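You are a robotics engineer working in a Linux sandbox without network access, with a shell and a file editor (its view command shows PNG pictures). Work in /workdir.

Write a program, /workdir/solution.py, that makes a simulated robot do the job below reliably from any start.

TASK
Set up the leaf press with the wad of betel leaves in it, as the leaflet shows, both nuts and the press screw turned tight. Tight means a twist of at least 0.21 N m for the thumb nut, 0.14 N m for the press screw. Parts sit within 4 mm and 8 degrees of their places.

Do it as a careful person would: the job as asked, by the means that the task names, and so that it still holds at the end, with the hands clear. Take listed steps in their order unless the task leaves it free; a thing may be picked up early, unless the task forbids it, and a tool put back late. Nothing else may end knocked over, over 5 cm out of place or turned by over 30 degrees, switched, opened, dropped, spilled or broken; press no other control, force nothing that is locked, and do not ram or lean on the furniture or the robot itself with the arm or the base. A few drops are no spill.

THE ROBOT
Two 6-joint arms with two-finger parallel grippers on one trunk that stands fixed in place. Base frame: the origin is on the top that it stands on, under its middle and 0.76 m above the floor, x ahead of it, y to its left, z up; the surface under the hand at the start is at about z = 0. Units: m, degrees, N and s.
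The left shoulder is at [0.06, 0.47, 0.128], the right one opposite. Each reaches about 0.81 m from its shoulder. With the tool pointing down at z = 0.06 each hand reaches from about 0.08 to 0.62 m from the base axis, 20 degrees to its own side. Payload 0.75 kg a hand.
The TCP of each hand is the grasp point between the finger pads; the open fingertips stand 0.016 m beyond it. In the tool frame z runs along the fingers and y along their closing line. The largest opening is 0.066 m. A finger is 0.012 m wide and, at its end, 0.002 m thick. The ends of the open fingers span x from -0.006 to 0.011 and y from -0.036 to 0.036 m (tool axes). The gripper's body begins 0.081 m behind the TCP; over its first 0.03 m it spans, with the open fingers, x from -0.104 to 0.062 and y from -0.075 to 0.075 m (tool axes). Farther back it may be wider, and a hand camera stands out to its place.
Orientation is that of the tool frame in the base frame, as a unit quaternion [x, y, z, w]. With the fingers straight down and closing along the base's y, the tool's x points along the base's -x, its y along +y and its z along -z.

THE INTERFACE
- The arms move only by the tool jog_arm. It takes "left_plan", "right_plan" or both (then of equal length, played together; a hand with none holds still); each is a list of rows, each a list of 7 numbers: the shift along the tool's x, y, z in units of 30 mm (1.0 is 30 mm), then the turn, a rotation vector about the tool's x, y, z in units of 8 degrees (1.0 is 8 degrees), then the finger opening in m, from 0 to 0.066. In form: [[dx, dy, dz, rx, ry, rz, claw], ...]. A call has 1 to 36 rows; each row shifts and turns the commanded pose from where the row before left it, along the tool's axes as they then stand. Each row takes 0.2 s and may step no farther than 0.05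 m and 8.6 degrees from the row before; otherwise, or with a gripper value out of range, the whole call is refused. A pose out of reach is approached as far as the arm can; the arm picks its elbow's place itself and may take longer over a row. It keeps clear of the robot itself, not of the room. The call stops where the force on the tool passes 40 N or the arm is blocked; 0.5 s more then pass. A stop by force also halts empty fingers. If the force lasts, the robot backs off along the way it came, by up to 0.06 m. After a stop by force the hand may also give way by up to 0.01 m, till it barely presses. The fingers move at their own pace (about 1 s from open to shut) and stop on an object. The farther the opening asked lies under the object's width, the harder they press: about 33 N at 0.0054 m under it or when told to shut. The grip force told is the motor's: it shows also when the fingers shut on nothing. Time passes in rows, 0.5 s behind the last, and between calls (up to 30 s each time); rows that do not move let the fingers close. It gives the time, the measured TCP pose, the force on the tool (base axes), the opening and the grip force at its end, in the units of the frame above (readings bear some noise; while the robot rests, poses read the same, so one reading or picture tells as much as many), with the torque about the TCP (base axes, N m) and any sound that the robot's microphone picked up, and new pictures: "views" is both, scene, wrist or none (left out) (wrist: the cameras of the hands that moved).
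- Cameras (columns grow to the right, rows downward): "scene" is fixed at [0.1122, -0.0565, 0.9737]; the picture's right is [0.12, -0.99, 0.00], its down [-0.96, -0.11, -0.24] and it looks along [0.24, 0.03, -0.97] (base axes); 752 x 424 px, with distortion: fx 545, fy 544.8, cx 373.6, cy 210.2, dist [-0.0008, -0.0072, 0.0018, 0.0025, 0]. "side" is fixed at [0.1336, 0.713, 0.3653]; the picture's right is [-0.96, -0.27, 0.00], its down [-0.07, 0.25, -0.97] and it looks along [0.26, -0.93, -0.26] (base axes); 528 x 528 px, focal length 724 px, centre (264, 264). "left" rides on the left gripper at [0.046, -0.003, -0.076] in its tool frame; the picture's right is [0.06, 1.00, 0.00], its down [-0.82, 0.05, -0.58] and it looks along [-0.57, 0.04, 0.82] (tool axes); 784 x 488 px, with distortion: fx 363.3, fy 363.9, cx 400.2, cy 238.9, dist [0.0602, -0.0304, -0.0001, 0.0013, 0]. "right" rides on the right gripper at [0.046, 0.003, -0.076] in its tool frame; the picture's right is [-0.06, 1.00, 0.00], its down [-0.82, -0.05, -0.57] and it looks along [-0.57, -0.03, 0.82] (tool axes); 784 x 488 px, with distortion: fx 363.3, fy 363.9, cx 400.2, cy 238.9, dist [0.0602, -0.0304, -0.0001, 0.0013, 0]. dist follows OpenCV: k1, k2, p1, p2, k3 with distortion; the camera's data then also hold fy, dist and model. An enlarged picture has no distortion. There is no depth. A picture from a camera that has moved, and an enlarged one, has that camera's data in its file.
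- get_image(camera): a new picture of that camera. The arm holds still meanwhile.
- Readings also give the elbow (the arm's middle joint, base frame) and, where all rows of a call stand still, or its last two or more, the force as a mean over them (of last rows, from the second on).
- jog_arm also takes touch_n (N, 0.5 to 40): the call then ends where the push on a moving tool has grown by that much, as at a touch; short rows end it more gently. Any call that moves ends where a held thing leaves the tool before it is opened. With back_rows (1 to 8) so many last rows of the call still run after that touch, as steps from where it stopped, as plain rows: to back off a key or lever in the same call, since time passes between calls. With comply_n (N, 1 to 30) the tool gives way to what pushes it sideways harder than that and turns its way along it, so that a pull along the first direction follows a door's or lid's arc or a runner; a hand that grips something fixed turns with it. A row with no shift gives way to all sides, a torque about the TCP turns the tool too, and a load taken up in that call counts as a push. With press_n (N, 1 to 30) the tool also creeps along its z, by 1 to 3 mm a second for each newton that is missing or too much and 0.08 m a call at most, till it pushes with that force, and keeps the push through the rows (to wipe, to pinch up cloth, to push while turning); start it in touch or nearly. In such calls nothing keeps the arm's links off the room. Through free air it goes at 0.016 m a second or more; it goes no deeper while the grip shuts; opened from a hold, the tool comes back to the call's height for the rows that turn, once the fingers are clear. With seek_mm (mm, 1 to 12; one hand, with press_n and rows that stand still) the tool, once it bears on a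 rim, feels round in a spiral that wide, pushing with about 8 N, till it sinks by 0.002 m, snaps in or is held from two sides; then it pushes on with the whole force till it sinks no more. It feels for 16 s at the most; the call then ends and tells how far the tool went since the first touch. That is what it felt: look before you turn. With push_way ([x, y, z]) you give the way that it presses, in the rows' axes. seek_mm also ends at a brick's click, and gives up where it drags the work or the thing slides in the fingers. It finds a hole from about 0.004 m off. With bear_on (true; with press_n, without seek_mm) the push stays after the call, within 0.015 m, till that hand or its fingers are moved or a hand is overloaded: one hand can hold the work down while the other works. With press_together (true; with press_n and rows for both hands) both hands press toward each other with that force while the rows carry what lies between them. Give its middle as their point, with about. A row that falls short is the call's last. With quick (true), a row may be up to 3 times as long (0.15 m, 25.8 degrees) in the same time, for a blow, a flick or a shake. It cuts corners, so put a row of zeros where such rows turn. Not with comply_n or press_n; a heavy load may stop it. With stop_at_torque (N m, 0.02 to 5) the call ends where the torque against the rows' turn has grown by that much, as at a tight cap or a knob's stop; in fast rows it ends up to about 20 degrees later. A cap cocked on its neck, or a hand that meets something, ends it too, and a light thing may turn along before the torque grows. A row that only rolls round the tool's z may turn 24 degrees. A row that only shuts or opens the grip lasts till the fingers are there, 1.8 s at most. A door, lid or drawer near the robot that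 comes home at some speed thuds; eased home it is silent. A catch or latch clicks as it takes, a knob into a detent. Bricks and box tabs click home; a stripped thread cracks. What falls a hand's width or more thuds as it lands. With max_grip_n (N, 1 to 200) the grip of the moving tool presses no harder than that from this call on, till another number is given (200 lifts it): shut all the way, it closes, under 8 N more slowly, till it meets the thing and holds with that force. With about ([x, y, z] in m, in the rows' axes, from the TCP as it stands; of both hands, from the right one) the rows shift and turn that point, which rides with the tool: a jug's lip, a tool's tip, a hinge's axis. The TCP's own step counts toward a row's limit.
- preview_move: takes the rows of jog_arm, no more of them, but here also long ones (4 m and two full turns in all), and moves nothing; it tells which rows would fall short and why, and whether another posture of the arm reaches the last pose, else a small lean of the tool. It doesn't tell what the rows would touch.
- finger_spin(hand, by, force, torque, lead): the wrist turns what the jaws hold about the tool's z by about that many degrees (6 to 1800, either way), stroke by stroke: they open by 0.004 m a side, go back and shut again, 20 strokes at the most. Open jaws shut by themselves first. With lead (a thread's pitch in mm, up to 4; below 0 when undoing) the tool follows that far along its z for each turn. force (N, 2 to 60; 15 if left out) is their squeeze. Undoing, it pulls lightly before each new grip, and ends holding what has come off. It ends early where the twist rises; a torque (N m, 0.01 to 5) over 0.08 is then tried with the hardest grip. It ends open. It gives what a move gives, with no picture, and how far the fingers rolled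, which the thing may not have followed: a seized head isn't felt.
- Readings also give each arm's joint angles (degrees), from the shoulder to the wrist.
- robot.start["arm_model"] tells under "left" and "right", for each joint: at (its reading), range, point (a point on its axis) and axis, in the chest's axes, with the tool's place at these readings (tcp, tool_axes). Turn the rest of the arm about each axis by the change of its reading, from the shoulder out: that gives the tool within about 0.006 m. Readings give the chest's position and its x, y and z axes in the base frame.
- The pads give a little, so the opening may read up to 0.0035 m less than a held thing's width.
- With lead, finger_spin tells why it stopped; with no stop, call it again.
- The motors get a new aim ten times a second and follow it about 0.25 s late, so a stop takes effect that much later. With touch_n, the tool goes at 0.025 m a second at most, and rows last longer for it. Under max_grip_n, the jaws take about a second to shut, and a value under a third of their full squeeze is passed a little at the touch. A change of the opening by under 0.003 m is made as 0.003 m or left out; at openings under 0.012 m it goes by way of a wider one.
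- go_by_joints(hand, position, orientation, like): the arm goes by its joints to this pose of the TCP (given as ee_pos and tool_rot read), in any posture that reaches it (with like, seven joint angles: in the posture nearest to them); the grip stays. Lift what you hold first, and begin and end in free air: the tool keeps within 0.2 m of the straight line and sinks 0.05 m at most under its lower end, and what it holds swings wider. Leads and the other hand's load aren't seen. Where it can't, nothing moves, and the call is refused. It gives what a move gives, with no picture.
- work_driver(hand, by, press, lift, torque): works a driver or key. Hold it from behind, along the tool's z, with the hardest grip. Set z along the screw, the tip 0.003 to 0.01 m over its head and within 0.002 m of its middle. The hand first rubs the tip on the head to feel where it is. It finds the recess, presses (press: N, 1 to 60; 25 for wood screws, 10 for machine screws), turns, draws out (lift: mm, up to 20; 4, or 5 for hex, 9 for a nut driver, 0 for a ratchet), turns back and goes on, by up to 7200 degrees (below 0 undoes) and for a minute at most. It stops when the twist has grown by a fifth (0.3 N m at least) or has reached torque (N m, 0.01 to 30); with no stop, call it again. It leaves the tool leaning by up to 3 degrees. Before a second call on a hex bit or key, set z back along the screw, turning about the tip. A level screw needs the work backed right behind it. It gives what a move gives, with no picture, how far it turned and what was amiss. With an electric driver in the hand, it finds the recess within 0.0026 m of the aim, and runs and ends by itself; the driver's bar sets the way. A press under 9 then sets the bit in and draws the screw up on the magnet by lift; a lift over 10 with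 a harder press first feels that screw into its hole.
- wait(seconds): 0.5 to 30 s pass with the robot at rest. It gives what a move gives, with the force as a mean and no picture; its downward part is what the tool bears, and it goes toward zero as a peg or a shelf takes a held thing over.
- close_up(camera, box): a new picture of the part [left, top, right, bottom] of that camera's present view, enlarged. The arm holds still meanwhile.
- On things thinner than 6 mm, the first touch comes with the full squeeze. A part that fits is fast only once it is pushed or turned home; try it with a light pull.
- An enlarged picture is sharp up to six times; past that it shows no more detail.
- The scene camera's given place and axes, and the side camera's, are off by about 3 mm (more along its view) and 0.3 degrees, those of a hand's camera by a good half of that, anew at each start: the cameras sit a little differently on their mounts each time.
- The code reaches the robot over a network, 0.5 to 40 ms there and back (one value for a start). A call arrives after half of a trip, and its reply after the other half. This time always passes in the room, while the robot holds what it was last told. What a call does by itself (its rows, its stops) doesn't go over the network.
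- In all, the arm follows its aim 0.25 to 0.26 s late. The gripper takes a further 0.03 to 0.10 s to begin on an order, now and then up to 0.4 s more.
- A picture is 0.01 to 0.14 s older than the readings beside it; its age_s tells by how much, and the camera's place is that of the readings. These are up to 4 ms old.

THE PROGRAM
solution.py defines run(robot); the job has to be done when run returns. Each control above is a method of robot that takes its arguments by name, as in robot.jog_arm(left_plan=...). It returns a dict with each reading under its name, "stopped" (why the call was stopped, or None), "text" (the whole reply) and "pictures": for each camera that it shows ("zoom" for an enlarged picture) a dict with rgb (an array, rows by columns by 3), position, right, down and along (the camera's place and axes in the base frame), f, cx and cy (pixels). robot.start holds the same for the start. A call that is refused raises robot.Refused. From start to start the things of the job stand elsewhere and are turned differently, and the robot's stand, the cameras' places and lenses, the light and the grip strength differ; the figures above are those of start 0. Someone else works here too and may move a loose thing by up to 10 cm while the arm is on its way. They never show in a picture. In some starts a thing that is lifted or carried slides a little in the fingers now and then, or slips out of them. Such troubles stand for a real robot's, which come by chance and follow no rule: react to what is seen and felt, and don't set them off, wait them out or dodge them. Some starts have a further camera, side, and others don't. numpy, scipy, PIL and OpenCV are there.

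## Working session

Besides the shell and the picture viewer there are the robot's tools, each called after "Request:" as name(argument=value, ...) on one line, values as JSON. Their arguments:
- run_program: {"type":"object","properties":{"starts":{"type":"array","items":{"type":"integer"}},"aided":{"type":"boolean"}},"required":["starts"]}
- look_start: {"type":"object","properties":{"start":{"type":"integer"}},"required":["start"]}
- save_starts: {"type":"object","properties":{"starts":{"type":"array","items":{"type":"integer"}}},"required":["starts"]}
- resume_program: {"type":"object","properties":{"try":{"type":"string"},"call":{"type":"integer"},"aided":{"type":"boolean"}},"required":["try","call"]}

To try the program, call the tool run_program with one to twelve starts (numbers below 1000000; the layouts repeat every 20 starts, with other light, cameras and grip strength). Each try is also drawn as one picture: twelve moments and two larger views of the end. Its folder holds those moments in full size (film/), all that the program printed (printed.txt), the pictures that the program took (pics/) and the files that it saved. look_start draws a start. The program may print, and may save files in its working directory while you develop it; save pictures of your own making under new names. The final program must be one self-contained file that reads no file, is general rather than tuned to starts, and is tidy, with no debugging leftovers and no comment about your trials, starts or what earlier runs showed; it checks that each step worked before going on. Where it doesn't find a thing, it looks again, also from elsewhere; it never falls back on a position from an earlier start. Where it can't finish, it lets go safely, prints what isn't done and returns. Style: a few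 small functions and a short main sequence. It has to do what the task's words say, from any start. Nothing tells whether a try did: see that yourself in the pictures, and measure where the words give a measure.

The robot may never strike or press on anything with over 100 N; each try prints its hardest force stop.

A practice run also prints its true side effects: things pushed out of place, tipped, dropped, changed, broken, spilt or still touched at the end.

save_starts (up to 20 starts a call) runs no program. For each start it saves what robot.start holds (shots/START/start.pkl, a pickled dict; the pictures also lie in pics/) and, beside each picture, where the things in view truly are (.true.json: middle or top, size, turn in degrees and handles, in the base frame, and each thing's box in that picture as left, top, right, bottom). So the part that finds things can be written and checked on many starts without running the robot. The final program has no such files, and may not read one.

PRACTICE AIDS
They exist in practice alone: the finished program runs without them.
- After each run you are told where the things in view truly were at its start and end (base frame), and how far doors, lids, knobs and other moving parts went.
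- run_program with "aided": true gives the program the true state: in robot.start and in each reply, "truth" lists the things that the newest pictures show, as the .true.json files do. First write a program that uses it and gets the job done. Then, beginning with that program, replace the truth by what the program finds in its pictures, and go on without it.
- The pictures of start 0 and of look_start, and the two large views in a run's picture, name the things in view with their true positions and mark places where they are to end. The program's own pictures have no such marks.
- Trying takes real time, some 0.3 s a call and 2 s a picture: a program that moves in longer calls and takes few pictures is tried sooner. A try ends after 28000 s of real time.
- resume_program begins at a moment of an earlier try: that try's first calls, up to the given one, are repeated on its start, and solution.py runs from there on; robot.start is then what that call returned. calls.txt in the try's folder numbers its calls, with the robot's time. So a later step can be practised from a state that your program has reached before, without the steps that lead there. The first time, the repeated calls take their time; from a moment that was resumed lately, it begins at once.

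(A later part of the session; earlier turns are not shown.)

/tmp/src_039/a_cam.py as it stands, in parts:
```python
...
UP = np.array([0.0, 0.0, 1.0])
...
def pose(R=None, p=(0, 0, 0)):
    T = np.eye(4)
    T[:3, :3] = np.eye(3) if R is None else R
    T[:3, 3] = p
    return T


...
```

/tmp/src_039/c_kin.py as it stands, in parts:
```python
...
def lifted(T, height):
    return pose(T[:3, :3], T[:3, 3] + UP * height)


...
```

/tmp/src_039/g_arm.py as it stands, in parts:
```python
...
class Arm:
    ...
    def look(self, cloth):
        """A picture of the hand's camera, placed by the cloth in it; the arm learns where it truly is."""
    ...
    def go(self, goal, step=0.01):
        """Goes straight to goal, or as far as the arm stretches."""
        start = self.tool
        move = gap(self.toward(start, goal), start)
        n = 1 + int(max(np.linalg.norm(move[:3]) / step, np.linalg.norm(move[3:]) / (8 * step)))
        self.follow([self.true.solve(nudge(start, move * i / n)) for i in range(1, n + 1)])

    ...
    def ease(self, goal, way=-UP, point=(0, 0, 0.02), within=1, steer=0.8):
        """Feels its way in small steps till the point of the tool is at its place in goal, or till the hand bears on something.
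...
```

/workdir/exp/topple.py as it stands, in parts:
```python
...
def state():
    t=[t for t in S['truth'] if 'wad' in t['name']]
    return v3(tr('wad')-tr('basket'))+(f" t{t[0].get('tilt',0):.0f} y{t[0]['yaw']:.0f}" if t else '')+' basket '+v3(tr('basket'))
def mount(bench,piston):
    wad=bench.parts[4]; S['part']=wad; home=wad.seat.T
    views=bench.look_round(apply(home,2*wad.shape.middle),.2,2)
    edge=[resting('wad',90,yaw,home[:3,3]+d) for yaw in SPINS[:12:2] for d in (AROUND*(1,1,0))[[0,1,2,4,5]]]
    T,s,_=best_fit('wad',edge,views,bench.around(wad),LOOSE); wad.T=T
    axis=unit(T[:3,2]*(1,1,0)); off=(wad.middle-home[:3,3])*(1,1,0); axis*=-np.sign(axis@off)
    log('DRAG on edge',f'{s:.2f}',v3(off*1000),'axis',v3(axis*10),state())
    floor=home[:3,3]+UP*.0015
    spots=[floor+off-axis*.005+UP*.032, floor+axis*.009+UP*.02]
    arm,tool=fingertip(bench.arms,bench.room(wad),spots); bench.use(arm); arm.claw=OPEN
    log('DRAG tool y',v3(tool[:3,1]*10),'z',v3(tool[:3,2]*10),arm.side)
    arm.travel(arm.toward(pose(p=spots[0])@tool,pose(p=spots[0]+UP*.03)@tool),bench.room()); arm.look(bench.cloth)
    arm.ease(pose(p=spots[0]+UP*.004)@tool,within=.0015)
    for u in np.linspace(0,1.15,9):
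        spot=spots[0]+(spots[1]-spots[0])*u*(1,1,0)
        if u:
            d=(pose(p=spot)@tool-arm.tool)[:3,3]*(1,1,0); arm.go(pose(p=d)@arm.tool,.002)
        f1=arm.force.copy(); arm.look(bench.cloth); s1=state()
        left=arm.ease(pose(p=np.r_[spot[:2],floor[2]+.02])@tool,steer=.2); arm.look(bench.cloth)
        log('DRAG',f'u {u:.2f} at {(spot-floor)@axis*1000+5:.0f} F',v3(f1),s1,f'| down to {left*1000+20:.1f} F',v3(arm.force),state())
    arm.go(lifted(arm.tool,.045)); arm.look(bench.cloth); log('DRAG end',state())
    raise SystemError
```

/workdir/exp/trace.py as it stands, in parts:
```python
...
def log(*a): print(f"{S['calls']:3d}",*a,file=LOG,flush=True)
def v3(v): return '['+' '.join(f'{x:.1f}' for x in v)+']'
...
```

```bash
cd /workdir && grep "DRAG\|PRINT\|Trace\|Error" runs/042_start91/log.txt | cut -c1-220
```

```text
136 DRAG on edge 0.21 [-0.4 3.1 0.0] axis [2.8 -9.6 -0.0] [-1.0 5.0 -3.0] t82 y20 basket [350.0 35.0 63.0]
136 DRAG tool y [-5.0 8.7 0.0] z [0.0 0.0 -10.0] left
149 DRAG u 0.00 at -3 F [-0.9 0.7 2.9] [-2.0 5.0 -4.0] t82 y20 basket [350.0 35.0 63.0] | down to 30.9 F [-1.1 0.3 14.6] [-1.0 4.0 -4.0] t80 y19 basket [351.0 34.0 62.0]
156 DRAG u 0.14 at -1 F [3.0 -2.9 10.8] [-2.0 5.0 -4.0] t89 y19 basket [351.0 34.0 62.0] | down to 25.8 F [-1.5 5.4 25.9] [-1.0 3.0 -7.0] t89 y20 basket [351.0 33.0 62.0]
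163 DRAG u 0.29 at 2 F [-2.5 6.3 23.8] [0.0 2.0 -7.0] t89 y20 basket [351.0 33.0 62.0] | down to 22.5 F [0.2 2.2 30.5] [0.0 0.0 -8.0] t89 y20 basket [351.0 32.0 62.0]
171 DRAG u 0.43 at 4 F [3.0 -3.4 25.6] [0.0 0.0 -8.0] t90 y20 basket [351.0 32.0 62.0] | down to 21.7 F [-4.0 7.3 30.3] [0.0 -2.0 -9.0] t90 y20 basket [351.0 32.0 62.0]
175 DRAG u 0.57 at 7 F [-3.4 8.6 31.4] [0.0 -2.0 -9.0] t90 y20 basket [351.0 32.0 62.0] | down to 21.0 F [-6.2 12.3 28.9] [0.0 -2.0 -9.0] t90 y20 basket [351.0 32.0 62.0]
178 DRAG u 0.72 at 9 F [-8.0 13.5 30.5] [0.0 -3.0 -9.0] t90 y19 basket [351.0 32.0 62.0] | down to 20.6 F [-8.0 13.5 30.5] [0.0 -3.0 -9.0] t90 y19 basket [351.0 32.0 62.0]
181 DRAG u 0.86 at 12 F [-9.4 17.6 32.4] [0.0 -4.0 -10.0] t89 y19 basket [351.0 32.0 62.0] | down to 20.6 F [-9.4 17.6 32.4] [0.0 -4.0 -10.0] t89 y19 basket [351.0 32.0 62.0]
184 DRAG u 1.01 at 14 F [-9.2 19.3 33.4] [1.0 -4.0 -10.0] t89 y19 basket [351.0 31.0 62.0] | down to 20.7 F [-9.2 19.3 33.4] [1.0 -4.0 -10.0] t89 y19 basket [351.0 31.0 62.0]
185 PRINT Stopped: stopped in row 3 (left hand): the force on the tool passed its limit at 40 N (the readings are from after the stop); the commanded pose is now the measured one. Not done: piston, crossbar, nut, nut, sc
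```

```bash
cd /workdir && python3 - <<'E'
s=open('exp/topple.py').read()
a=s.index("    arm.ease(pose(p=spots[0]+UP*.004)")
s=s[:a]+'''    at=lambda u,h:pose(p=floor+off*(1-min(1,max(0,(u-u0)/(.014-u0))))-axis*(off@axis)*(1-min(1,max(0,(u-u0)/(.014-u0))))+axis*(u-.005)+UP*h)@tool
    u0=off@axis
    def note(t): arm.look(bench.cloth); log('DRAG',t,'tip at',v3([(arm.tool-at(0,0))[:3,3]@axis*1000,(arm.tool-at(0,0))[2,3]*1000]),'F',v3(arm.force),state())
    arm.ease(at(u0-.003,.037),within=.0015); note('above')
    arm.ease(at(u0-.003,.031),steer=.2); note('touch')
    for u in (0,.004,.008,.012,.016):
        arm.go(pose(p=(at(u,0)-arm.tool)[:3,3]*(1,1,0))@arm.tool,.002); note('drag')
    for u in (.016,.013,.016):
        arm.go(lifted(arm.tool,.012)); note('lifted')
        arm.go(pose(p=(at(u,0)-arm.tool)[:3,3]*(1,1,0))@arm.tool,.002)
        arm.ease(at(u,.018)); note('press')
    arm.go(lifted(arm.tool,.045)); arm.look(bench.cloth); log('DRAG end',state())
    raise SystemError
'''
open('exp/topple.py','w').write(s)
E
./rs 034_start91 132 exp/topple.py
```

```text
(no output)
```

Request:
resume_program(try="034_start91", call=132, aided=true)

```text
start 91: the program ran to its end; ended at 266 s after 59 calls; force stops 0; side effects: none; picture: runs/043_start91/film.png
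truly, at the start (base frame, m): leaf press frame middle [0.35, 0.033, 0.072], turned -88.0 degrees; juice beaker middle [0.213, 0.254, 0.034], turned -66.0 degrees; strainer basket middle [0.33, 0.25, 0.033], turned -90.0 degrees; betel leaf wad middle [0.403, 0.227, 0.017], turned 67.0 degrees; piston middle [0.472, 0.281, 0.03], turned -90.0 degrees; crossbar middle [0.242, -0.158, 0.021], turned 78.0 degrees; thumb nut middle [0.35, -0.098, 0.015], turned -117.0 degrees; thumb nut middle [0.301, -0.101, 0.015], turned -94.0 degrees; press screw middle [0.464, -0.144, 0.029], turned -29.0 degrees; strainer board middle [0.355, 0.25, 0.004], turned -90.0 degrees; crossbar board middle [0.338, -0.134, 0.017], turned -94.0 degrees; fresh betel leaf middle [0.397, 0.416, 0.005], its own corners [[0.359, 0.455, 0.005], [0.345, 0.406, 0.006], [0.402, 0.39, 0.005], [0.416, 0.437, 0.004]], 100% lying open; steel cup of fennel seeds middle [0.38, -0.25, 0.02], turned -90.0 degrees; fresh betel leaf middle [0.321, 0.455, 0.005], its own corners [[0.297, 0.398, 0.004], [0.355, 0.404, 0.005], [0.325, 0.52, 0.004], [0.321, 0.52, 0.004]], 100% lying open; steel thali middle [0.37, 0.46, 0.012], turned -90.0 degrees; leaflet middle [0.632, 0.012, 0.133], turned -89.0 degrees
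truly, at the end (base frame, m): leaf press frame middle [0.35, 0.033, 0.072], turned -88.0 degrees; juice beaker middle [0.35, 0.034, 0.042], turned -106.0 degrees; strainer basket middle [0.35, 0.035, 0.063], turned -108.0 degrees; betel leaf wad middle [0.35, 0.033, 0.051], turned 14.0 degrees; piston middle [0.472, 0.281, 0.03], turned -90.0 degrees; crossbar middle [0.242, -0.158, 0.021], turned 78.0 degrees; thumb nut middle [0.35, -0.098, 0.015], turned -117.0 degrees; thumb nut middle [0.301, -0.101, 0.015], turned -94.0 degrees; press screw middle [0.464, -0.144, 0.029], turned -29.0 degrees; crossbar board middle [0.338, -0.134, 0.017], turned -94.0 degrees; leaflet middle [0.632, 0.012, 0.133], turned -89.0 degrees; steel cup of fennel seeds middle [0.38, -0.25, 0.02], turned -90.0 degrees; fresh betel leaf middle [0.321, 0.455, 0.005], its own corners [[0.297, 0.398, 0.004], [0.355, 0.404, 0.005], [0.325, 0.52, 0.004], [0.321, 0.52, 0.004]], 100% lying open; steel cup of rock sugar middle [0.47, -0.255, 0.02], turned -90.0 degrees; strainer board middle [0.355, 0.25, 0.004], turned -90.0 degrees; steel thali middle [0.37, 0.46, 0.012], turned -90.0 degrees
dev cap
```

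```bash
cd /workdir && grep "DRAG\|PRINT\|Trace\|Error\|ease" runs/043_start91/log.txt | cut -c1-200
```

```text
136 DRAG on edge 0.21 [-0.7 3.2 0.0] axis [3.2 -9.5 0.0] [-1.0 5.0 -3.0] t82 y20 basket [350.0 35.0 63.0]
139 DRAG tool y [-5.0 8.7 0.0] z [0.0 0.0 -10.0] right
147   ease left -1.6 [0.4 0.8 1.6][0.1 0.0 0.3] -1.0/5.3/1 6.9/1.5/2 2.0/1.4/-0 6.6/2.6/-2 2.1/1.5/1 -1.6/0.9/4
148 DRAG above tip at [-4.0 34.7] F [4.1 7.6 4.1] [-2.0 5.0 -4.0] t82 y20 basket [350.0 35.0 63.0]
156   ease left 1.0 [0.1 -0.9 -1.0][-0.6 0.2 0.3] 3.5/2.9/3 3.3/2.6/2 2.7/2.0/5 2.0/1.0/5 1.8/0.7/5 1.8/0.5/6 1.1/0.4/6 1.0/0.9/9
157 DRAG touch tip at [-6.9 32.0] F [-1.4 -1.6 8.7] [-2.0 5.0 -4.0] t90 y20 basket [351.0 35.0 62.0]
159 DRAG drag tip at [-3.0 32.4] F [7.0 14.5 6.6] [-2.0 3.0 -4.0] t84 y20 basket [351.0 35.0 62.0]
161 DRAG drag tip at [6.9 32.5] F [7.7 12.8 8.8] [1.0 -2.0 -3.0] t66 y21 basket [351.0 35.0 62.0]
163 DRAG drag tip at [8.5 32.3] F [7.8 12.4 7.5] [1.0 -2.0 -3.0] t63 y20 basket [351.0 35.0 62.0]
165 DRAG drag tip at [13.4 31.6] F [8.5 12.5 6.8] [1.0 -5.0 -3.0] t55 y20 basket [351.0 35.0 62.0]
167 DRAG drag tip at [15.6 30.1] F [8.4 12.2 4.7] [1.0 -4.0 -4.0] t53 y18 basket [351.0 35.0 63.0]
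169 DRAG lifted tip at [17.3 42.2] F [-6.9 -9.1 -3.7] [0.0 -4.0 -4.0] t48 y15 basket [351.0 35.0 63.0]
174   ease left -0.1 [-0.5 -0.9 0.1][-0.2 0.1 -0.2] 9.1/1.2/3 5.3/1.5/2 1.8/1.0/2 -0.1/1.0/3
175 DRAG press tip at [15.4 18.3] F [8.8 14.4 2.7] [-1.0 1.0 -12.0] t0 y16 basket [351.0 35.0 63.0]
177 DRAG lifted tip at [16.1 30.3] F [-1.6 -3.1 -3.9] [0.0 0.0 -12.0] t0 y15 basket [350.0 35.0 63.0]
180   ease left 0.4 [2.3 -1.1 -0.4][-0.1 -0.2 -0.1] 4.3/2.4/2 0.4/2.5/1
181 DRAG press tip at [11.4 18.6] F [9.4 15.6 1.3] [-1.0 0.0 -12.0] t0 y15 basket [351.0 35.0 63.0]
183 DRAG lifted tip at [13.7 30.5] F [-1.3 -0.8 -4.1] [-1.0 0.0 -12.0] t0 y15 basket [351.0 35.0 63.0]
188   ease left 0.5 [-1.5 0.6 -0.5][0.1 0.2 0.2] 6.5/0.6/2 5.9/1.5/1 2.5/1.3/3 0.5/1.6/3
189 DRAG press tip at [16.9 18.5] F [-2.9 -5.4 2.6] [-1.0 -1.0 -12.0] t2 y15 basket [351.0 35.0 63.0]
191 DRAG end [0.0 -2.0 -12.0] t0 y14 basket [350.0 35.0 63.0]
```

```bash
cd /workdir && cat src/j_job.py
```

```text
SETBACKS = Trouble, ValueError, cv2.error
STROKE = np.radians(142)
WRIST_FRICTION = 0.14
ON_THREAD = np.array([0.002, 0.002, 0.001, 0.01, 0.01, 0.01])
PROBES = 0.0012 * np.array([(0, 0, 0), (0, 0, 0), (0, 1, 0), (0, -1, 0), (1, 0, 0), (-1, 0, 0)])


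def approach(bench, arm, part, grasp, lift=0.03):
    """Brings the open hand up to the part and makes sure that it is still there. Gives the tool's pose for the grasp."""
    bench.use(arm)
    spin, was = best_spin(arm, grasp, bench.room(part), part, lift=lift)[1], part.middle
    tool, arm.claw = spun(part.T, spin) @ grasp.T, grasp.opening
    arm.travel(arm.toward(tool, backed(tool, 0.035)), bench.room())
    view, others = arm.look(bench.cloth), bench.around(part)
    T, score, _ = best_fit(part.kind, [part.T], [view], others)
    if score < 0.55 * FOUND[part.kind] or np.linalg.norm(np.cross(apply(T, part.shape.middle) - was, unit(was - view.eye))) > 0.005:
        raise Trouble(f"the {part.kind} isn't where it was")
    part.T = refit(part.kind, part.T, part.views + [view], LOOSE, (0.0008, 0.0004, 0.0003), others)[0]
    return spun(part.T, spin) @ grasp.T


def clasp(arm, part, grasp, tool, force=None):
    """Feels its way to this tool pose and shuts the fingers on the part; on the soft wad anew while they overshoot."""
    if arm.ease(tool, way=tool[:3, 2], within=0.0013) > 0.003:
        raise Trouble(f"the fingers don't get round the {part.kind}")
    arm.relax()
    arm.fingers(0, force or GRIPS[part.kind][0])
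    for wider in np.linspace(0.0045, 0.006, 6):
        if part.kind == "wad" and arm.squeeze > 1.7:
            arm.fingers(arm.width + wider)
            arm.fingers(0)
    if abs(arm.width - grasp.width) > 0.006:
        raise Trouble(f"the fingers missed the {part.kind}")


def pick(bench, part):
    room = bench.room(part)
    part.askew = part.kind == "wad" and np.ptp(room.ground(part.points)) > 0.003
    arm, grasp, _ = route(bench.arms, room, part)
    tool = approach(bench, arm, part, grasp)
    clasp(arm, part, grasp, tool)
    arm.held, part.in_hand = part, inv(pose(tool[:3, :3], arm.tool[:3, 3])) @ part.T
    part.origin, part.T = Place(part.T), None
    bench.check_hand(carried=False)
    arm.go(lifted(arm.tool, 0.05))


def watch(bench, place):
    """Fits the held part and its place in one picture. Trouble where it has slid so far that its way has to be planned anew."""
    part = bench.busy.held
    before, view = part.in_hand, bench.check_hand()
    slide = np.linalg.norm(part.in_hand - before, axis=0)
    if slide[2] > 0.1 or slide[3] > 0.005 or (part.askew and place is part.seat):
        raise Trouble(f"the {part.kind} has slid in the fingers")
    if place.host:
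        bench.sight(place, view)


def down(arm, T, height, **how):
    """Feels its way with the held part to this height over the pose T, and gives the height that it has got to."""
    return arm.ease(lifted(T, height) @ inv(arm.held.in_hand), point=arm.held.in_hand[:3, 3], **how) + height


def sink(arm, place, T, steer=0.8):
    """Lets the held part down into its place. False where it stays on the rim."""
    fall, entry = place.fall(held_grasp(arm)), place.rim - 0.004
    if entry > max(fall, 0.003) and down(arm, T, entry, steer=steer) > entry + 0.0025:
        return False
    bears = place.snug or not place.host
    return down(arm, T, fall or (-0.004 if bears else -0.0015), steer=steer / 4 if bears and not fall else steer) < max(fall + 0.0025, 0.55 * place.rim)


def lower(bench, arm, place):
    """Brings the held part over the place, lines it up by the hand's pictures and lowers it till it bears.
    A nut that misses has felt how high its stud truly is. After further misses it aims a little to each side."""
    bench.use(arm)
    part = arm.held
    spin = best_spin(arm, held_grasp(arm), bench.room(), part, place)[1]
    target = lambda: spun(place.T @ pose(p=PROBES[place.misses % len(PROBES)]), spin)
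    arm.travel(arm.toward(*(lifted(target(), place.rim + height) @ inv(part.in_hand) for height in (0, 0.028))), bench.room())
    watch(bench, place)
    down(arm, target(), place.rim + 0.012)
    watch(bench, place)
    down(arm, target(), place.rim + 0.003, within=0.001 if place.host else 0.003)
    went_in = sink(arm, place, target()) or not place.host
    if not went_in and part.kind == "crossbar":
        arm.seek()
        went_in = sink(arm, place, target(), steer=0)
    if went_in and place.snug:
        bench.check_hand()
        went_in = gap(arm.tool @ part.in_hand, place.T)[2] < 0.55 * place.rim and (arm.tool @ part.in_hand)[2, 2] > np.cos(0.15)
    if not went_in:
        place.misses += 1
        if part.kind == "nut":
            bench.shift(bench.frame, lifted(bench.frame.T, np.clip(gap(arm.tool @ part.in_hand, place.T)[2] - place.rim, -0.002, 0.002)))
        raise Trouble(f"the {part.kind} doesn't go in")


def put(bench, arm, place):
    """Sets the held part down at the place. The fingers part by a hair first, so that it stays upright."""
    part = arm.held
    lower(bench, arm, place)
    arm.relax()
    arm.held, part.T = None, place.T
    for wider in (0.0035, 0.0065):
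        arm.fingers(arm.width + wider)
    arm.go(backed(arm.tool, 0.035))


def wrench(arm, twist):
    """Turns on in small steps till the wrist bears well over this twist. False if the fingers slip or the part turns on."""
    start = arm.tool
    for _ in range(18):
        arm.roll(np.radians(2), rest=2)
        if arm.twist > 1.25 * twist + WRIST_FRICTION:
            return True
        if np.linalg.norm(gap(arm.tool, start)[:3]) > 0.003:
            break
    return False


def turning_hold(bench, part):
    """The arm and the grasp from above that suit best to turn the part."""
    room = bench.room(part)
    holds = [(arm, grasp) for grasp in grasps(part.kind) if grasp.lean < 10 for arm in bench.arms]
    efforts = [best_spin(arm, grasp, room, part, lift=0)[0] + grasp.cost + 0.1 * grasp.lean for arm, grasp in holds]
    if min(efforts) == np.inf:
        raise Trouble(f"no hand can turn the {part.kind}")
    return holds[np.argmin(efforts)]


def tighten(bench, part):
    """Runs a nut or the screw down its thread, stroke by stroke. How the wrist swings in a stroke tells how to get its axis on the part's.
    Where it meets resistance, takes it deep between the pads with the hardest grip, and pulls it tight."""
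    (arm, grasp), (_, pitch, twist) = turning_hold(bench, part), THREADS[part.kind]
    axis, start = approach(bench, arm, part, grasp, lift=0) @ pose(p=(PADS, 0, 0)), part.middle

    def grip(angle, offset, force=None):
        arm.roll(angle - arm.q[5], rest=1)
        T, score, _ = best_fit(part.kind, [part.T], [arm.look(bench.cloth)], bench.around(part), ON_THREAD)
        if score < 0.55 * FOUND[part.kind]:
            raise Trouble(f"the {part.kind} isn't where it was")
        part.T = T
        tool = spun(pose(axis[:3, :3], axis[:3, 3] + part.middle - start), angle - arm.true.solve(axis)[5])
        clasp(arm, part, grasp, tool @ pose(p=offset), force)

    def release():
        arm.relax()
        arm.fingers(grasp.opening)
        arm.go(backed(arm.tool, 0.006))

    aside = 0
    for _ in range(14):
        grip(-STROKE, (aside, 0, 0))
        before = arm.read
        stopped = arm.roll(2 * STROKE, pace=8, may_stop=True, stop_at_torque=0.1)
        turned, _, _, swung = (arm.read - before)[:3].T
        aside = np.clip(aside - 0.3 * turned @ swung, -0.002, 0.002)
        part.T = lifted(part.T, -pitch * (arm.q[5] + STROKE) / (2 * np.pi))
        release()
        if stopped:
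            grip(arm.q[5] - np.radians(15), (-PADS, 0, 0.002), 200)
            tight = wrench(arm, twist)
            release()
            if tight:
                return arm.go(backed(arm.tool, 0.035))
    raise Trouble(f"the {part.kind} doesn't come tight")


def sits(bench, part):
    """Looks whether the part is where it belongs in the end: the wad anywhere in the basket, a nut or the screw well down its thread."""
    travel = THREADS.get(part.kind, [0])[0]
    home = lambda: lifted(part.seat.T, -travel)
    views = [bench.busy.look(bench.cloth)] if bench.busy else []
    views += bench.look_round(apply(home(), 2 * part.shape.middle), 0.2, 2 - len(views))
    bench.confirm_hosts(part.seat, views)
    tries = [lifted(home(), height) for height in np.arange(0, travel + 0.001, 0.003)]
    T, score, _ = best_fit(part.kind, tries, views, bench.around(part), ON_THREAD if travel else LOOSE)
    off, slack = gap(T, home())[:3], (0.015, 0.015) if part.kind == "wad" else (0.006, max(0.004, 0.6 * travel))
    part.seated = score > 0.55 * FOUND[part.kind] and np.all([np.linalg.norm(off[:2]), abs(off[2])] < np.array(slack)) and T[2, 2] > np.cos(0.14)
    part.T = nudge(home(), np.r_[off[:2], 0, 0, 0, 0]) if part.seated else part.T
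    return part.seated


def move(bench, part):
    """One move of the part toward its seat."""
    if not any(arm.held for arm in bench.arms):
        bench.find(part)
        there = part.at_seat(part.T)
        if there and part.kind in THREADS:
            tighten(bench, part)
            if np.linalg.norm((part.T - part.seat.T)[:2, 3]) > 0.003:
                bench.survey()
            if not sits(bench, part):
                raise Trouble(f"the {part.kind} is tight before it is down")
        elif part.kind == "wad" and np.linalg.norm(part.middle - apply(part.seat.T, part.shape.middle)) < 0.016:
            part.seated = True
        if part.seated or (there and sits(bench, part)):
            return
        pick(bench, part)
    arm, _, place = route(bench.arms, bench.room(), part)
    put(bench, arm, place)
    if place is part.seat and part.kind not in THREADS and not sits(bench, part):
        raise Trouble(f"the {part.kind} doesn't sit right")


def back_off(bench):
    """Gets the busy hand clear of whatever it is at, with empty fingers opened."""
    arm = bench.busy
    if arm:
        arm.relax()
        if not arm.held:
            arm.fingers(max(arm.claw, arm.width + 0.01))
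        if arm.tool[2, 3] < 0.23:
            arm.go(lifted(arm.tool, 0.05) if arm.held else backed(arm.tool, 0.05))


def mount(bench, part):
    """Brings the part to its seat, and tries again where a move doesn't work."""
    troubles, last = [], None
    for _ in range(20):
        try:
            if last:
                back_off(bench)
                if isinstance(last, Moved) or not any(arm.held for arm in bench.arms):
                    bench.survey()
            last = None
            move(bench, part)
        except SETBACKS as trouble:
            last = trouble
            troubles.append(str(trouble))
            if troubles.count(str(trouble)) == len(PROBES):
                raise
            print(f"Trying again: {trouble}.")
        if part.seated:
            return
    raise Trouble(f"the {part.kind} can't be brought to its seat")


def withdraw(bench):
    """Sets down what is held and parks the hands."""
    back_off(bench)
    for arm in bench.arms:
        if arm.held:
            room, grasp, part = bench.room(), held_grasp(arm), arm.held
            put(bench, arm, min([part.origin] + stands(room, part.kind), key=lambda place: best_spin(arm, grasp, room, part, place)[0]))
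    bench.use(None)


def steps(bench):
    """The parts in the leaflet's order, each with its seat. A nut's and the screw's is the start of the thread."""
    crossbar, basket, beaker, piston, wad, screw, nut, other_nut = bench.parts
    beaker.seat = Place(pose(p=(0, 0, 0.016)), bench.frame, rim=0.0065)
    basket.seat = Place(pose(p=(0, 0, 0.0385)), bench.frame, rim=0.03)
    wad.seat = Place(pose(p=(0, 0, 0.002)), basket, rim=0.047, floor=0.049)
    piston.seat = Place(pose(p=(0, 0, 0.0197)), basket, rim=0.029)
    crossbar.seat = Place(pose(p=(0, 0, 0.117)), bench.frame, rim=0.026, snug=True)
    nut.seat = Place(pose(p=(-0.062, 0, 0.134)), bench.frame, rim=0.009, snug=True)
    other_nut.seat = Place(pose(p=(0.062, 0, 0.134)), bench.frame, rim=0.009, snug=True)
    screw.seat = Place(pose(), crossbar, rim=0.014, snug=True)
    return [beaker, basket, wad, piston, crossbar, nut, other_nut, screw]


def run(robot):
    bench = Bench(robot)
    parts = steps(bench)
    try:
        bench.begin()
        for part in parts:
            mount(bench, part)
    except SETBACKS as trouble:
        print(f"Stopped: {trouble}. Not done: " + ", ".join(part.kind for part in parts if not part.seated))
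    for _ in range(3):
        try:
            return withdraw(bench)
        except SETBACKS as trouble:
            print(f"The hands aren't parked yet: {trouble}.")
```

```bash
cd /workdir && cat src/i_bench.py && cat exp/drag.py && cat exp/topple.py
```

```text
# the least scores of a fit to a thing on the table, and to one in the fingers
FOUND = {"blue board": 0.22, "teal board": 0.22, "frame": 0.22, "crossbar": 0.3, "basket": 0.32, "beaker": 0.33, "piston": 0.27,
         "wad": 0.2, "screw": 0.26, "nut": 0.22}
HELD = {"crossbar": 0.3, "basket": 0.27, "beaker": 0.24, "piston": 0.18, "wad": 0.13, "screw": 0.26, "nut": 0.2}
SLEEVE = (0.075, 0, 0.034)
AROUND = 0.005 * np.vstack([np.zeros(3), np.eye(3), -np.eye(3)])
GRIPPED = np.array([0.002, 0.002, 0.0001, 0.02, 0.02, 0.03])
SLID = np.array([0.003, 0.001, 0.003, 0.03, 0.12, 0.03])
FAST = np.array([0.0004, 0.0004, 1e-4, 1e-4, 1e-4, 0.003])
SIDEWAYS = np.array([0.003, 0.003, 1e-4, 1e-4, 1e-4, 1e-4])


def between_pads(T, move):
    """A pose in the tool's frame, shifted and turned about the middle of the pads."""
    pads = pose(p=(PADS, 0, 0.01))
    return nudge(pads, move) @ inv(pads) @ T


def squared(T):
    """The bar's pose in the tool's frame once the pads have turned it flat against them."""
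    side = T[:3, abs(T[1, :3]).argmax()]
    return between_pads(T, np.r_[0, 0, 0, np.cross(side * np.sign(side[1]), (0, 1, 0))])


class Bench:
    """The robot at its table, and what it knows of the things there. One arm is busy at a time; the other is parked."""

    def __init__(self, robot):
        self.robot, self.arms = robot, [Arm(robot, side) for side in ("left", "right")]
        self.boards = [Thing("blue board"), Thing("teal board")]
        self.frame = Thing("frame")
        self.parts = [Thing(kind) for kind in ("crossbar", "basket", "beaker", "piston", "wad", "screw", "nut", "nut")]
        self.busy = self.scene = self.first = self.cloth = None

    def known(self, without=None):
        return [thing for thing in [*self.boards, self.frame, *self.parts] if thing.T is not None and thing is not without]

    def room(self, without=None):
        return Room(self.known(without), self.cloth.dishes if self.cloth else np.zeros((0, 2)))

    def around(self, thing):
        """The shapes and poses of what may hide the thing."""
        others = [(other.shape, other.T) for other in self.known(thing) if other not in self.boards]
        return others + [(arm.held.shape, arm.tool @ arm.held.in_hand) for arm in self.arms if arm.held]

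    def shift(self, thing, T):
        """Notes a new pose; what is seated goes along with the frame."""
        for part in self.parts:
            if part.seated and thing is self.frame:
                part.T = T @ inv(thing.T) @ part.T
        thing.T = T

    def begin(self):
        for arm in self.arms:
            arm.follow(joint_line([arm.q, arm.true.solve(arm.parking)]))
        self.survey()
        for part in self.parts:
            part.T = next(iter(self.search(part, self.scene, self.room().between_boards, fallen=False)), None)
        self.first, self.cloth = self.scene[0], Cloth(self.scene, self.known())

    def survey(self):
        """Takes the scene camera's pictures with both arms parked, and finds the boards and the frame in them."""
        self.use(None)
        for _ in range(3):
            whole = View(self.robot.get_image(camera="scene")["pictures"]["scene"], self.first and self.first.white)
            pieces = [close_up(self.robot, "scene", whole, np.array([x, y, 0]), 0.135) for x in (0.2, 0.42) for y in (-0.22, 0, 0.22)]
            self.scene = [whole] + [view for view in pieces if view]
            if all([self.place(thing) for thing in (*self.boards, self.frame)]):
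                return
        raise Trouble("the frame and the boards aren't to be seen")

    def place(self, thing):
        """Finds a board or the frame in the scene camera's pictures. A pose that they bear out stays, as the hands' are sharper."""
        if thing.T is not None:
            T, score, _ = best_fit(thing.kind, [thing.T], self.scene[1:], self.around(thing))
            if score > FOUND[thing.kind] and np.linalg.norm(apply(T, thing.shape.points) - thing.points, axis=1).max() < 0.003:
                return True
        T = find_board(thing.kind, self.scene[1:]) if thing in self.boards else next(iter(self.search(thing, self.scene, least=1)), None)
        if T is not None:
            self.shift(thing, spun(T, np.pi) if thing is self.frame and thing.T is not None and T[:3, 0] @ thing.T[:3, 0] < 0 else T)
        return thing.T is not None

    def candidates(self, thing, views, where, fallen=True, count=4):
        """Groups of poses that the thing may have in these pictures from one eye, away from the other parts."""
        taken = [part.middle for part in self.parts if part.T is not None and thing not in (part, self.frame)] + thing.not_at
        taken += [apply(self.boards[1].T, SLEEVE)] if thing.kind == "nut" else []
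        eye = views[0].eye

        def allowed(P):
            rays, ok = unit(P - eye), where(P) & ~np.any([near(arm.told.shoulder, 0.14)(P) for arm in self.arms], axis=0)
            if thing.kind == "crossbar":
                ok &= (abs(apply(inv(self.frame.T), P)[..., :2]) > self.frame.shape.boxes[0, 1, :2]).any(axis=-1)
            for spot in taken:
                ok &= rays @ unit(spot - eye) < np.cos(0.016 / np.linalg.norm(spot - eye))
            return ok
        return guesses(thing.kind, views, allowed, count, fallen)

    def search(self, thing, views, where=near(UP, 1), fallen=True, least=0.65):
        """The poses at which something looks like the thing in these pictures from one eye, the likeliest first."""
        found = []
        for tries in self.candidates(thing, views, where, fallen):
            middle = apply(tries[0], thing.shape.middle)
            sharp = [view for border in (120, 60, 20) for view in views[1:] if view.shows(middle, border)][:1]
            T, score, sight = best_fit(thing.kind, tries, sharp or views[:1], self.around(thing))
            found.append((T, score * min(1, sight / 0.6) * (0.7 if views[1:] and not sharp else 1)))
        return self.likely(thing, found, least, 0.012)

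    def likely(self, thing, fits, least, slack):
        """Of these poses and scores, the poses that fit well enough and that the thing can rest in; the best first, and upright counts."""
        room, steepest = thing in self.parts and self.room(thing), max(LOOKS[thing.kind][3], default=0) + 25
        fits = sorted(fits, key=lambda result: -result[1] * (1.15 if result[0][2, 2] > 0.5 else 1))
        return [T for T, score, *_ in fits if score > least * FOUND[thing.kind] and np.degrees(np.arccos(np.clip(T[2, 2], -1, 1))) < steepest
                and (not room or thing.at_seat(T) or room.bears(apply(T, thing.shape.points), slack))]

    def use(self, arm):
        """Parks the other arm. An arm learns from high up where it truly is before it goes near anything."""
        if self.busy not in (None, arm):
            self.busy.travel(self.busy.parking, self.room())
        self.busy, views = arm, []
        for x in (0.15, 0.3, 0.1, 0.4, 0.2) if arm else ():
            if not arm.placed:
                views += self.look_at(np.array([x, self.frame.T[1, 3], 0]), 0.4, views)
        if arm and not arm.placed:
            raise Trouble(f"the {arm.side} hand's camera finds no bearings")

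    def look_at(self, point, distance, unlike=()):
        """The busy hand's picture of the point, in a list that is empty where it can't get one."""
        arm, room = self.busy, self.room()
        T = viewpoint(arm, room, point, distance, unlike)
        if T is None:
            return []
        arm.travel(T, room)
        if not arm.held and arm.claw < OPEN:
            arm.fingers(OPEN)
        return [arm.look(self.cloth)]

    def look_round(self, point, distance, count):
        """Pictures of the point from several sides, by the nearer hand if it can."""
        for arm in sorted(self.arms, key=lambda arm: abs(arm.told.shoulder[1] - point[1]) - 0.12 * (arm is self.busy)):
            self.use(arm)
            views = []
            for _ in range(count):
                views += self.look_at(point, distance, views)
            if views:
                return views
        return []

    def confirm(self, thing, views):
        """Fits a thing again where it was; what stands fast stays close to that, unless another pose fits clearly better.
        False where these pictures should show it there and don't."""
        fixed, others = thing.seated or thing not in self.parts, self.around(thing)
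        T, score, sight = best_fit(thing.kind, [thing.T], views, others, ON_TABLE if fixed else LOOSE)
        kept = refit(thing.kind, thing.T, views, FAST, (0.0008, 0.0005, 0.0004), others)
        if fixed and score < 1.3 * kept[1]:
            T, score, sight = kept
        if score > FOUND[thing.kind] and sight > (0.1 if T is kept[0] else 0.3):
            self.shift(thing, T)
        return score > 0.65 * FOUND[thing.kind] or sight < 0.5

    def confirm_hosts(self, place, views):
        for host in dict.fromkeys([self.frame, place.host]):
            if not self.confirm(host, views):
                raise Moved(f"the {host.kind} has moved")

    def sight(self, place, view):
        """Fits the place's host again, and for a thread the stud or the hole itself."""
        self.confirm_hosts(place, [view])
        host = place.host
        if self.busy.held.kind in THREADS:
            mouth = Detail(host.shape, place.local[:3, 3] + UP * place.rim)
            fits = [fit(mouth, pose(p=(x, y, 0)) @ host.T, [view], SIDEWAYS, (0.001, 0.0005, 0.0003, 0.0002), self.around(host), host.T)
                    for x in (0, 0.002, -0.002) for y in (0, 0.002, -0.002)]
            T, found, sight = max(fits, key=lambda result: result[1] - 30 * np.linalg.norm(gap(result[0], host.T)))
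            if found > 0.4 and sight > 0.6:
                self.shift(host, T)

    def inspect(self, part, least):
        """Finds the part's exact pose near where it is thought to be, and checks on its neighbours. False if it isn't there."""
        spot, results = part.middle, []
        views = self.look_round(np.r_[spot[:2], part.points[:, 2].max()], 0.17, 2)
        if views:
            groups = [[pose(p=shift) @ part.T for shift in AROUND]]
            groups += [tries for view in views for tries in self.candidates(part, [view], near(spot, 0.07), count=1)]
            results = [best_fit(part.kind, tries, views, self.around(part)) for tries in groups]
        found = self.likely(part, results, least, 0.007)
        part.T, part.views, part.not_at = (found[0], views, []) if found else (None, [], part.not_at + [spot])
        for thing in self.known(part) if views else ():
            if not thing.seated and np.linalg.norm(thing.middle - spot) < 0.17 and not self.confirm(thing, views):
                if thing not in self.parts:
                    raise Moved(f"the {thing.kind} has moved")
                thing.T = next(iter(self.search(thing, views[-1:], near(thing.middle, 0.12), least=1.1)), thing.T)
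        return part.T is not None

    def sightings(self, part):
        """Poses that the part may have: where it was, where the scene has changed, in its seat, elsewhere between the boards,
        and wherever else the hands' cameras show something like it."""
        yield part.T
        self.survey()
        changed, room = changes(self.scene[0], self.first), self.room()
        fresh = self.search(part, self.scene, changed)
        yield from fresh[:1] + [part.seat.T] + fresh[1:5]
        yield from self.search(part, self.scene, room.between_boards)[:3]
        for y in np.linspace(*room.sides, 4):
            for x in (0.15, 0.3, 0.45):
                for view in self.look_round(np.array([x, y, 0]), 0.28, 1):
                    yield from self.search(part, [view], lambda P: changed(P) | room.between_boards(P), least=1)[:1]

    def find(self, part):
        """Makes sure of the part's pose."""
        for count, part.T in enumerate(self.sightings(part)):
            if part.T is None or any(np.linalg.norm(part.middle - spot) < 0.012 for spot in part.not_at):
                part.T = None
            elif self.inspect(part, least=1 if count else 0.8):
                return
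        part.not_at = []
        raise Trouble(f"the {part.kind} isn't to be found")

    def check_hand(self, carried=True):
        """A picture of the busy hand, by which the part's pose in its fingers is fitted anew.
        One picture tells little of the depth, so that is kept unless the part shows to have slid."""
        arm, part = self.busy, self.busy.held
        view = arm.look(self.cloth)
        own = copy.copy(view)
        own.T = arm.eye
        if part.kind == "crossbar" and not carried:
            part.in_hand = best_fit(part.kind, [part.in_hand, squared(part.in_hand)], [own], spread=GRIPPED)[0]

        def slid(shifts, turns):
            turns = (0,) if part.kind == "wad" else turns
            return best_fit(part.kind, [between_pads(part.in_hand, np.r_[x, 0, z, 0, a, 0]) for x, z in shifts for a in turns], [own], spread=SLID)[:2]
        T, score = slid([(0, 0), (0, 0.004)], (0, 0.2, -0.2))
        seen = [unit(apply(place, part.shape.middle) - own.eye) for place in (T, part.in_hand)]
        far = score < 1.3 * HELD[part.kind] and slid([(x, z) for x in (0, 0.005, -0.005) for z in (0, 0.005, -0.005, 0.01)], np.linspace(-0.75, 0.75, 7))
        if far and far[1] > 1.15 * score:
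            T, score = far
        elif not carried or (np.linalg.norm(seen[0] - seen[1]) < 0.012 and np.linalg.norm(gap(T, part.in_hand)[3:]) < 0.06):
            kept, kept_score, _ = best_fit(part.kind, [part.in_hand], [own], spread=GRIPPED)
            T = kept if kept_score > 0.8 * score else T
        if score > HELD[part.kind]:
            part.in_hand = T
        else:
            part.askew = True
        return view
S['cap']=3000; S['pcap']=40
def tr(n):
    t=[t for t in S['truth'] if NAMES.get(t['name'])==n]
    return np.array(t[0]['centre'])*1000 if t else np.full(3,np.nan)
def stroke(bench, wad, spots, depth):
    arm, tool = fingertip(bench.arms, bench.room(wad), spots)
    bench.use(arm)
    start, arm.claw = pose(p=spots[0]) @ tool, OPEN
    arm.travel(arm.toward(start, lifted(start, 0.045)), bench.room())
    arm.look(bench.cloth); a=tr('wad'); off=a-tr('basket')
    arm.ease(lifted(start, 0.004), within=0.0015)
    left=arm.ease(lifted(start, -depth), steer=0.2); f0=arm.force.copy(); t0=arm.tool
    arm.go(pose(p=spots[1]-spots[0]) @ arm.tool, 0.002); f1=arm.force.copy(); moved=(arm.tool-t0)[:3,3]*1000
    arm.look(bench.cloth); b=tr('wad')
    if RELAX: arm.relax()
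    arm.go(lifted(arm.tool, 0.045))
    arm.look(bench.cloth)
    log('DRAG',arm.side[0],f'relax {RELAX} depth {depth*1000:.1f} left {left*1000:.1f} off',v3(off[:2]),'asked',v3((spots[1]-spots[0])[:2]*1000),'hand',v3(moved),'wad',v3(b-a),'then',v3(tr('wad')-b),'Fz',f0[2],f1[2],'basket',v3(tr('basket')))
def mount(bench,piston):
    global RELAX
    wad=bench.parts[4]; S['part']=wad; rng=np.random.default_rng(0)
    sits(bench,wad)
    for n in range(12):
        off=(wad.T-wad.seat.T)[:3,3]*(1,1,0); log('DRAG seen',v3(off*1000),'true',v3(tr('wad')-tr('basket')))
        want=np.zeros(3) if np.linalg.norm(off)>.002 else turn_z(rng.uniform(0,6.3))[0]*.004
        d=want-off; top=apply(wad.seat.T,(0,0,.0177)); RELAX=n%2
        stroke(bench,wad,[top-d/2,top+d/2],(0,0,.001,.001)[n%4])
        sits(bench,wad)
    raise SystemError
S['cap']=3000; S['pcap']=40
def tr(n):
    t=[t for t in S['truth'] if NAMES.get(t['name'])==n]
    return np.array(t[0]['centre'])*1000 if t else np.full(3,np.nan)
def state():
    t=[t for t in S['truth'] if 'wad' in t['name']]
    return v3(tr('wad')-tr('basket'))+(f" t{t[0].get('tilt',0):.0f} y{t[0]['yaw']:.0f}" if t else '')+' basket '+v3(tr('basket'))
def mount(bench,piston):
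    wad=bench.parts[4]; S['part']=wad; home=wad.seat.T
    views=bench.look_round(apply(home,2*wad.shape.middle),.2,2)
    edge=[resting('wad',90,yaw,home[:3,3]+d) for yaw in SPINS[:12:2] for d in (AROUND*(1,1,0))[[0,1,2,4,5]]]
    T,s,_=best_fit('wad',edge,views,bench.around(wad),LOOSE); wad.T=T
    axis=unit(T[:3,2]*(1,1,0)); off=(wad.middle-home[:3,3])*(1,1,0); axis*=-np.sign(axis@off)
    log('DRAG on edge',f'{s:.2f}',v3(off*1000),'axis',v3(axis*10),state())
    floor=home[:3,3]+UP*.0015
    spots=[floor+off-axis*.005+UP*.032, floor+axis*.009+UP*.02]
    arm,tool=fingertip(bench.arms,bench.room(wad),spots); bench.use(arm); arm.claw=OPEN
    log('DRAG tool y',v3(tool[:3,1]*10),'z',v3(tool[:3,2]*10),arm.side)
    arm.travel(arm.toward(pose(p=spots[0])@tool,pose(p=spots[0]+UP*.03)@tool),bench.room()); arm.look(bench.cloth)
    at=lambda u,h:pose(p=floor+off*(1-min(1,max(0,(u-u0)/(.014-u0))))-axis*(off@axis)*(1-min(1,max(0,(u-u0)/(.014-u0))))+axis*(u-.005)+UP*h)@tool
    u0=off@axis
    def note(t): arm.look(bench.cloth); log('DRAG',t,'tip at',v3([(arm.tool-at(0,0))[:3,3]@axis*1000,(arm.tool-at(0,0))[2,3]*1000]),'F',v3(arm.force),state())
    arm.ease(at(u0-.003,.037),within=.0015); note('above')
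    arm.ease(at(u0-.003,.031),steer=.2); note('touch')
    for u in (0,.004,.008,.012,.016):
        arm.go(pose(p=(at(u,0)-arm.tool)[:3,3]*(1,1,0))@arm.tool,.002); note('drag')
    for u in (.016,.013,.016):
        arm.go(lifted(arm.tool,.012)); note('lifted')
        arm.go(pose(p=(at(u,0)-arm.tool)[:3,3]*(1,1,0))@arm.tool,.002)
        arm.ease(at(u,.018)); note('press')
    arm.go(lifted(arm.tool,.045)); arm.look(bench.cloth); log('DRAG end',state())
    raise SystemError
```

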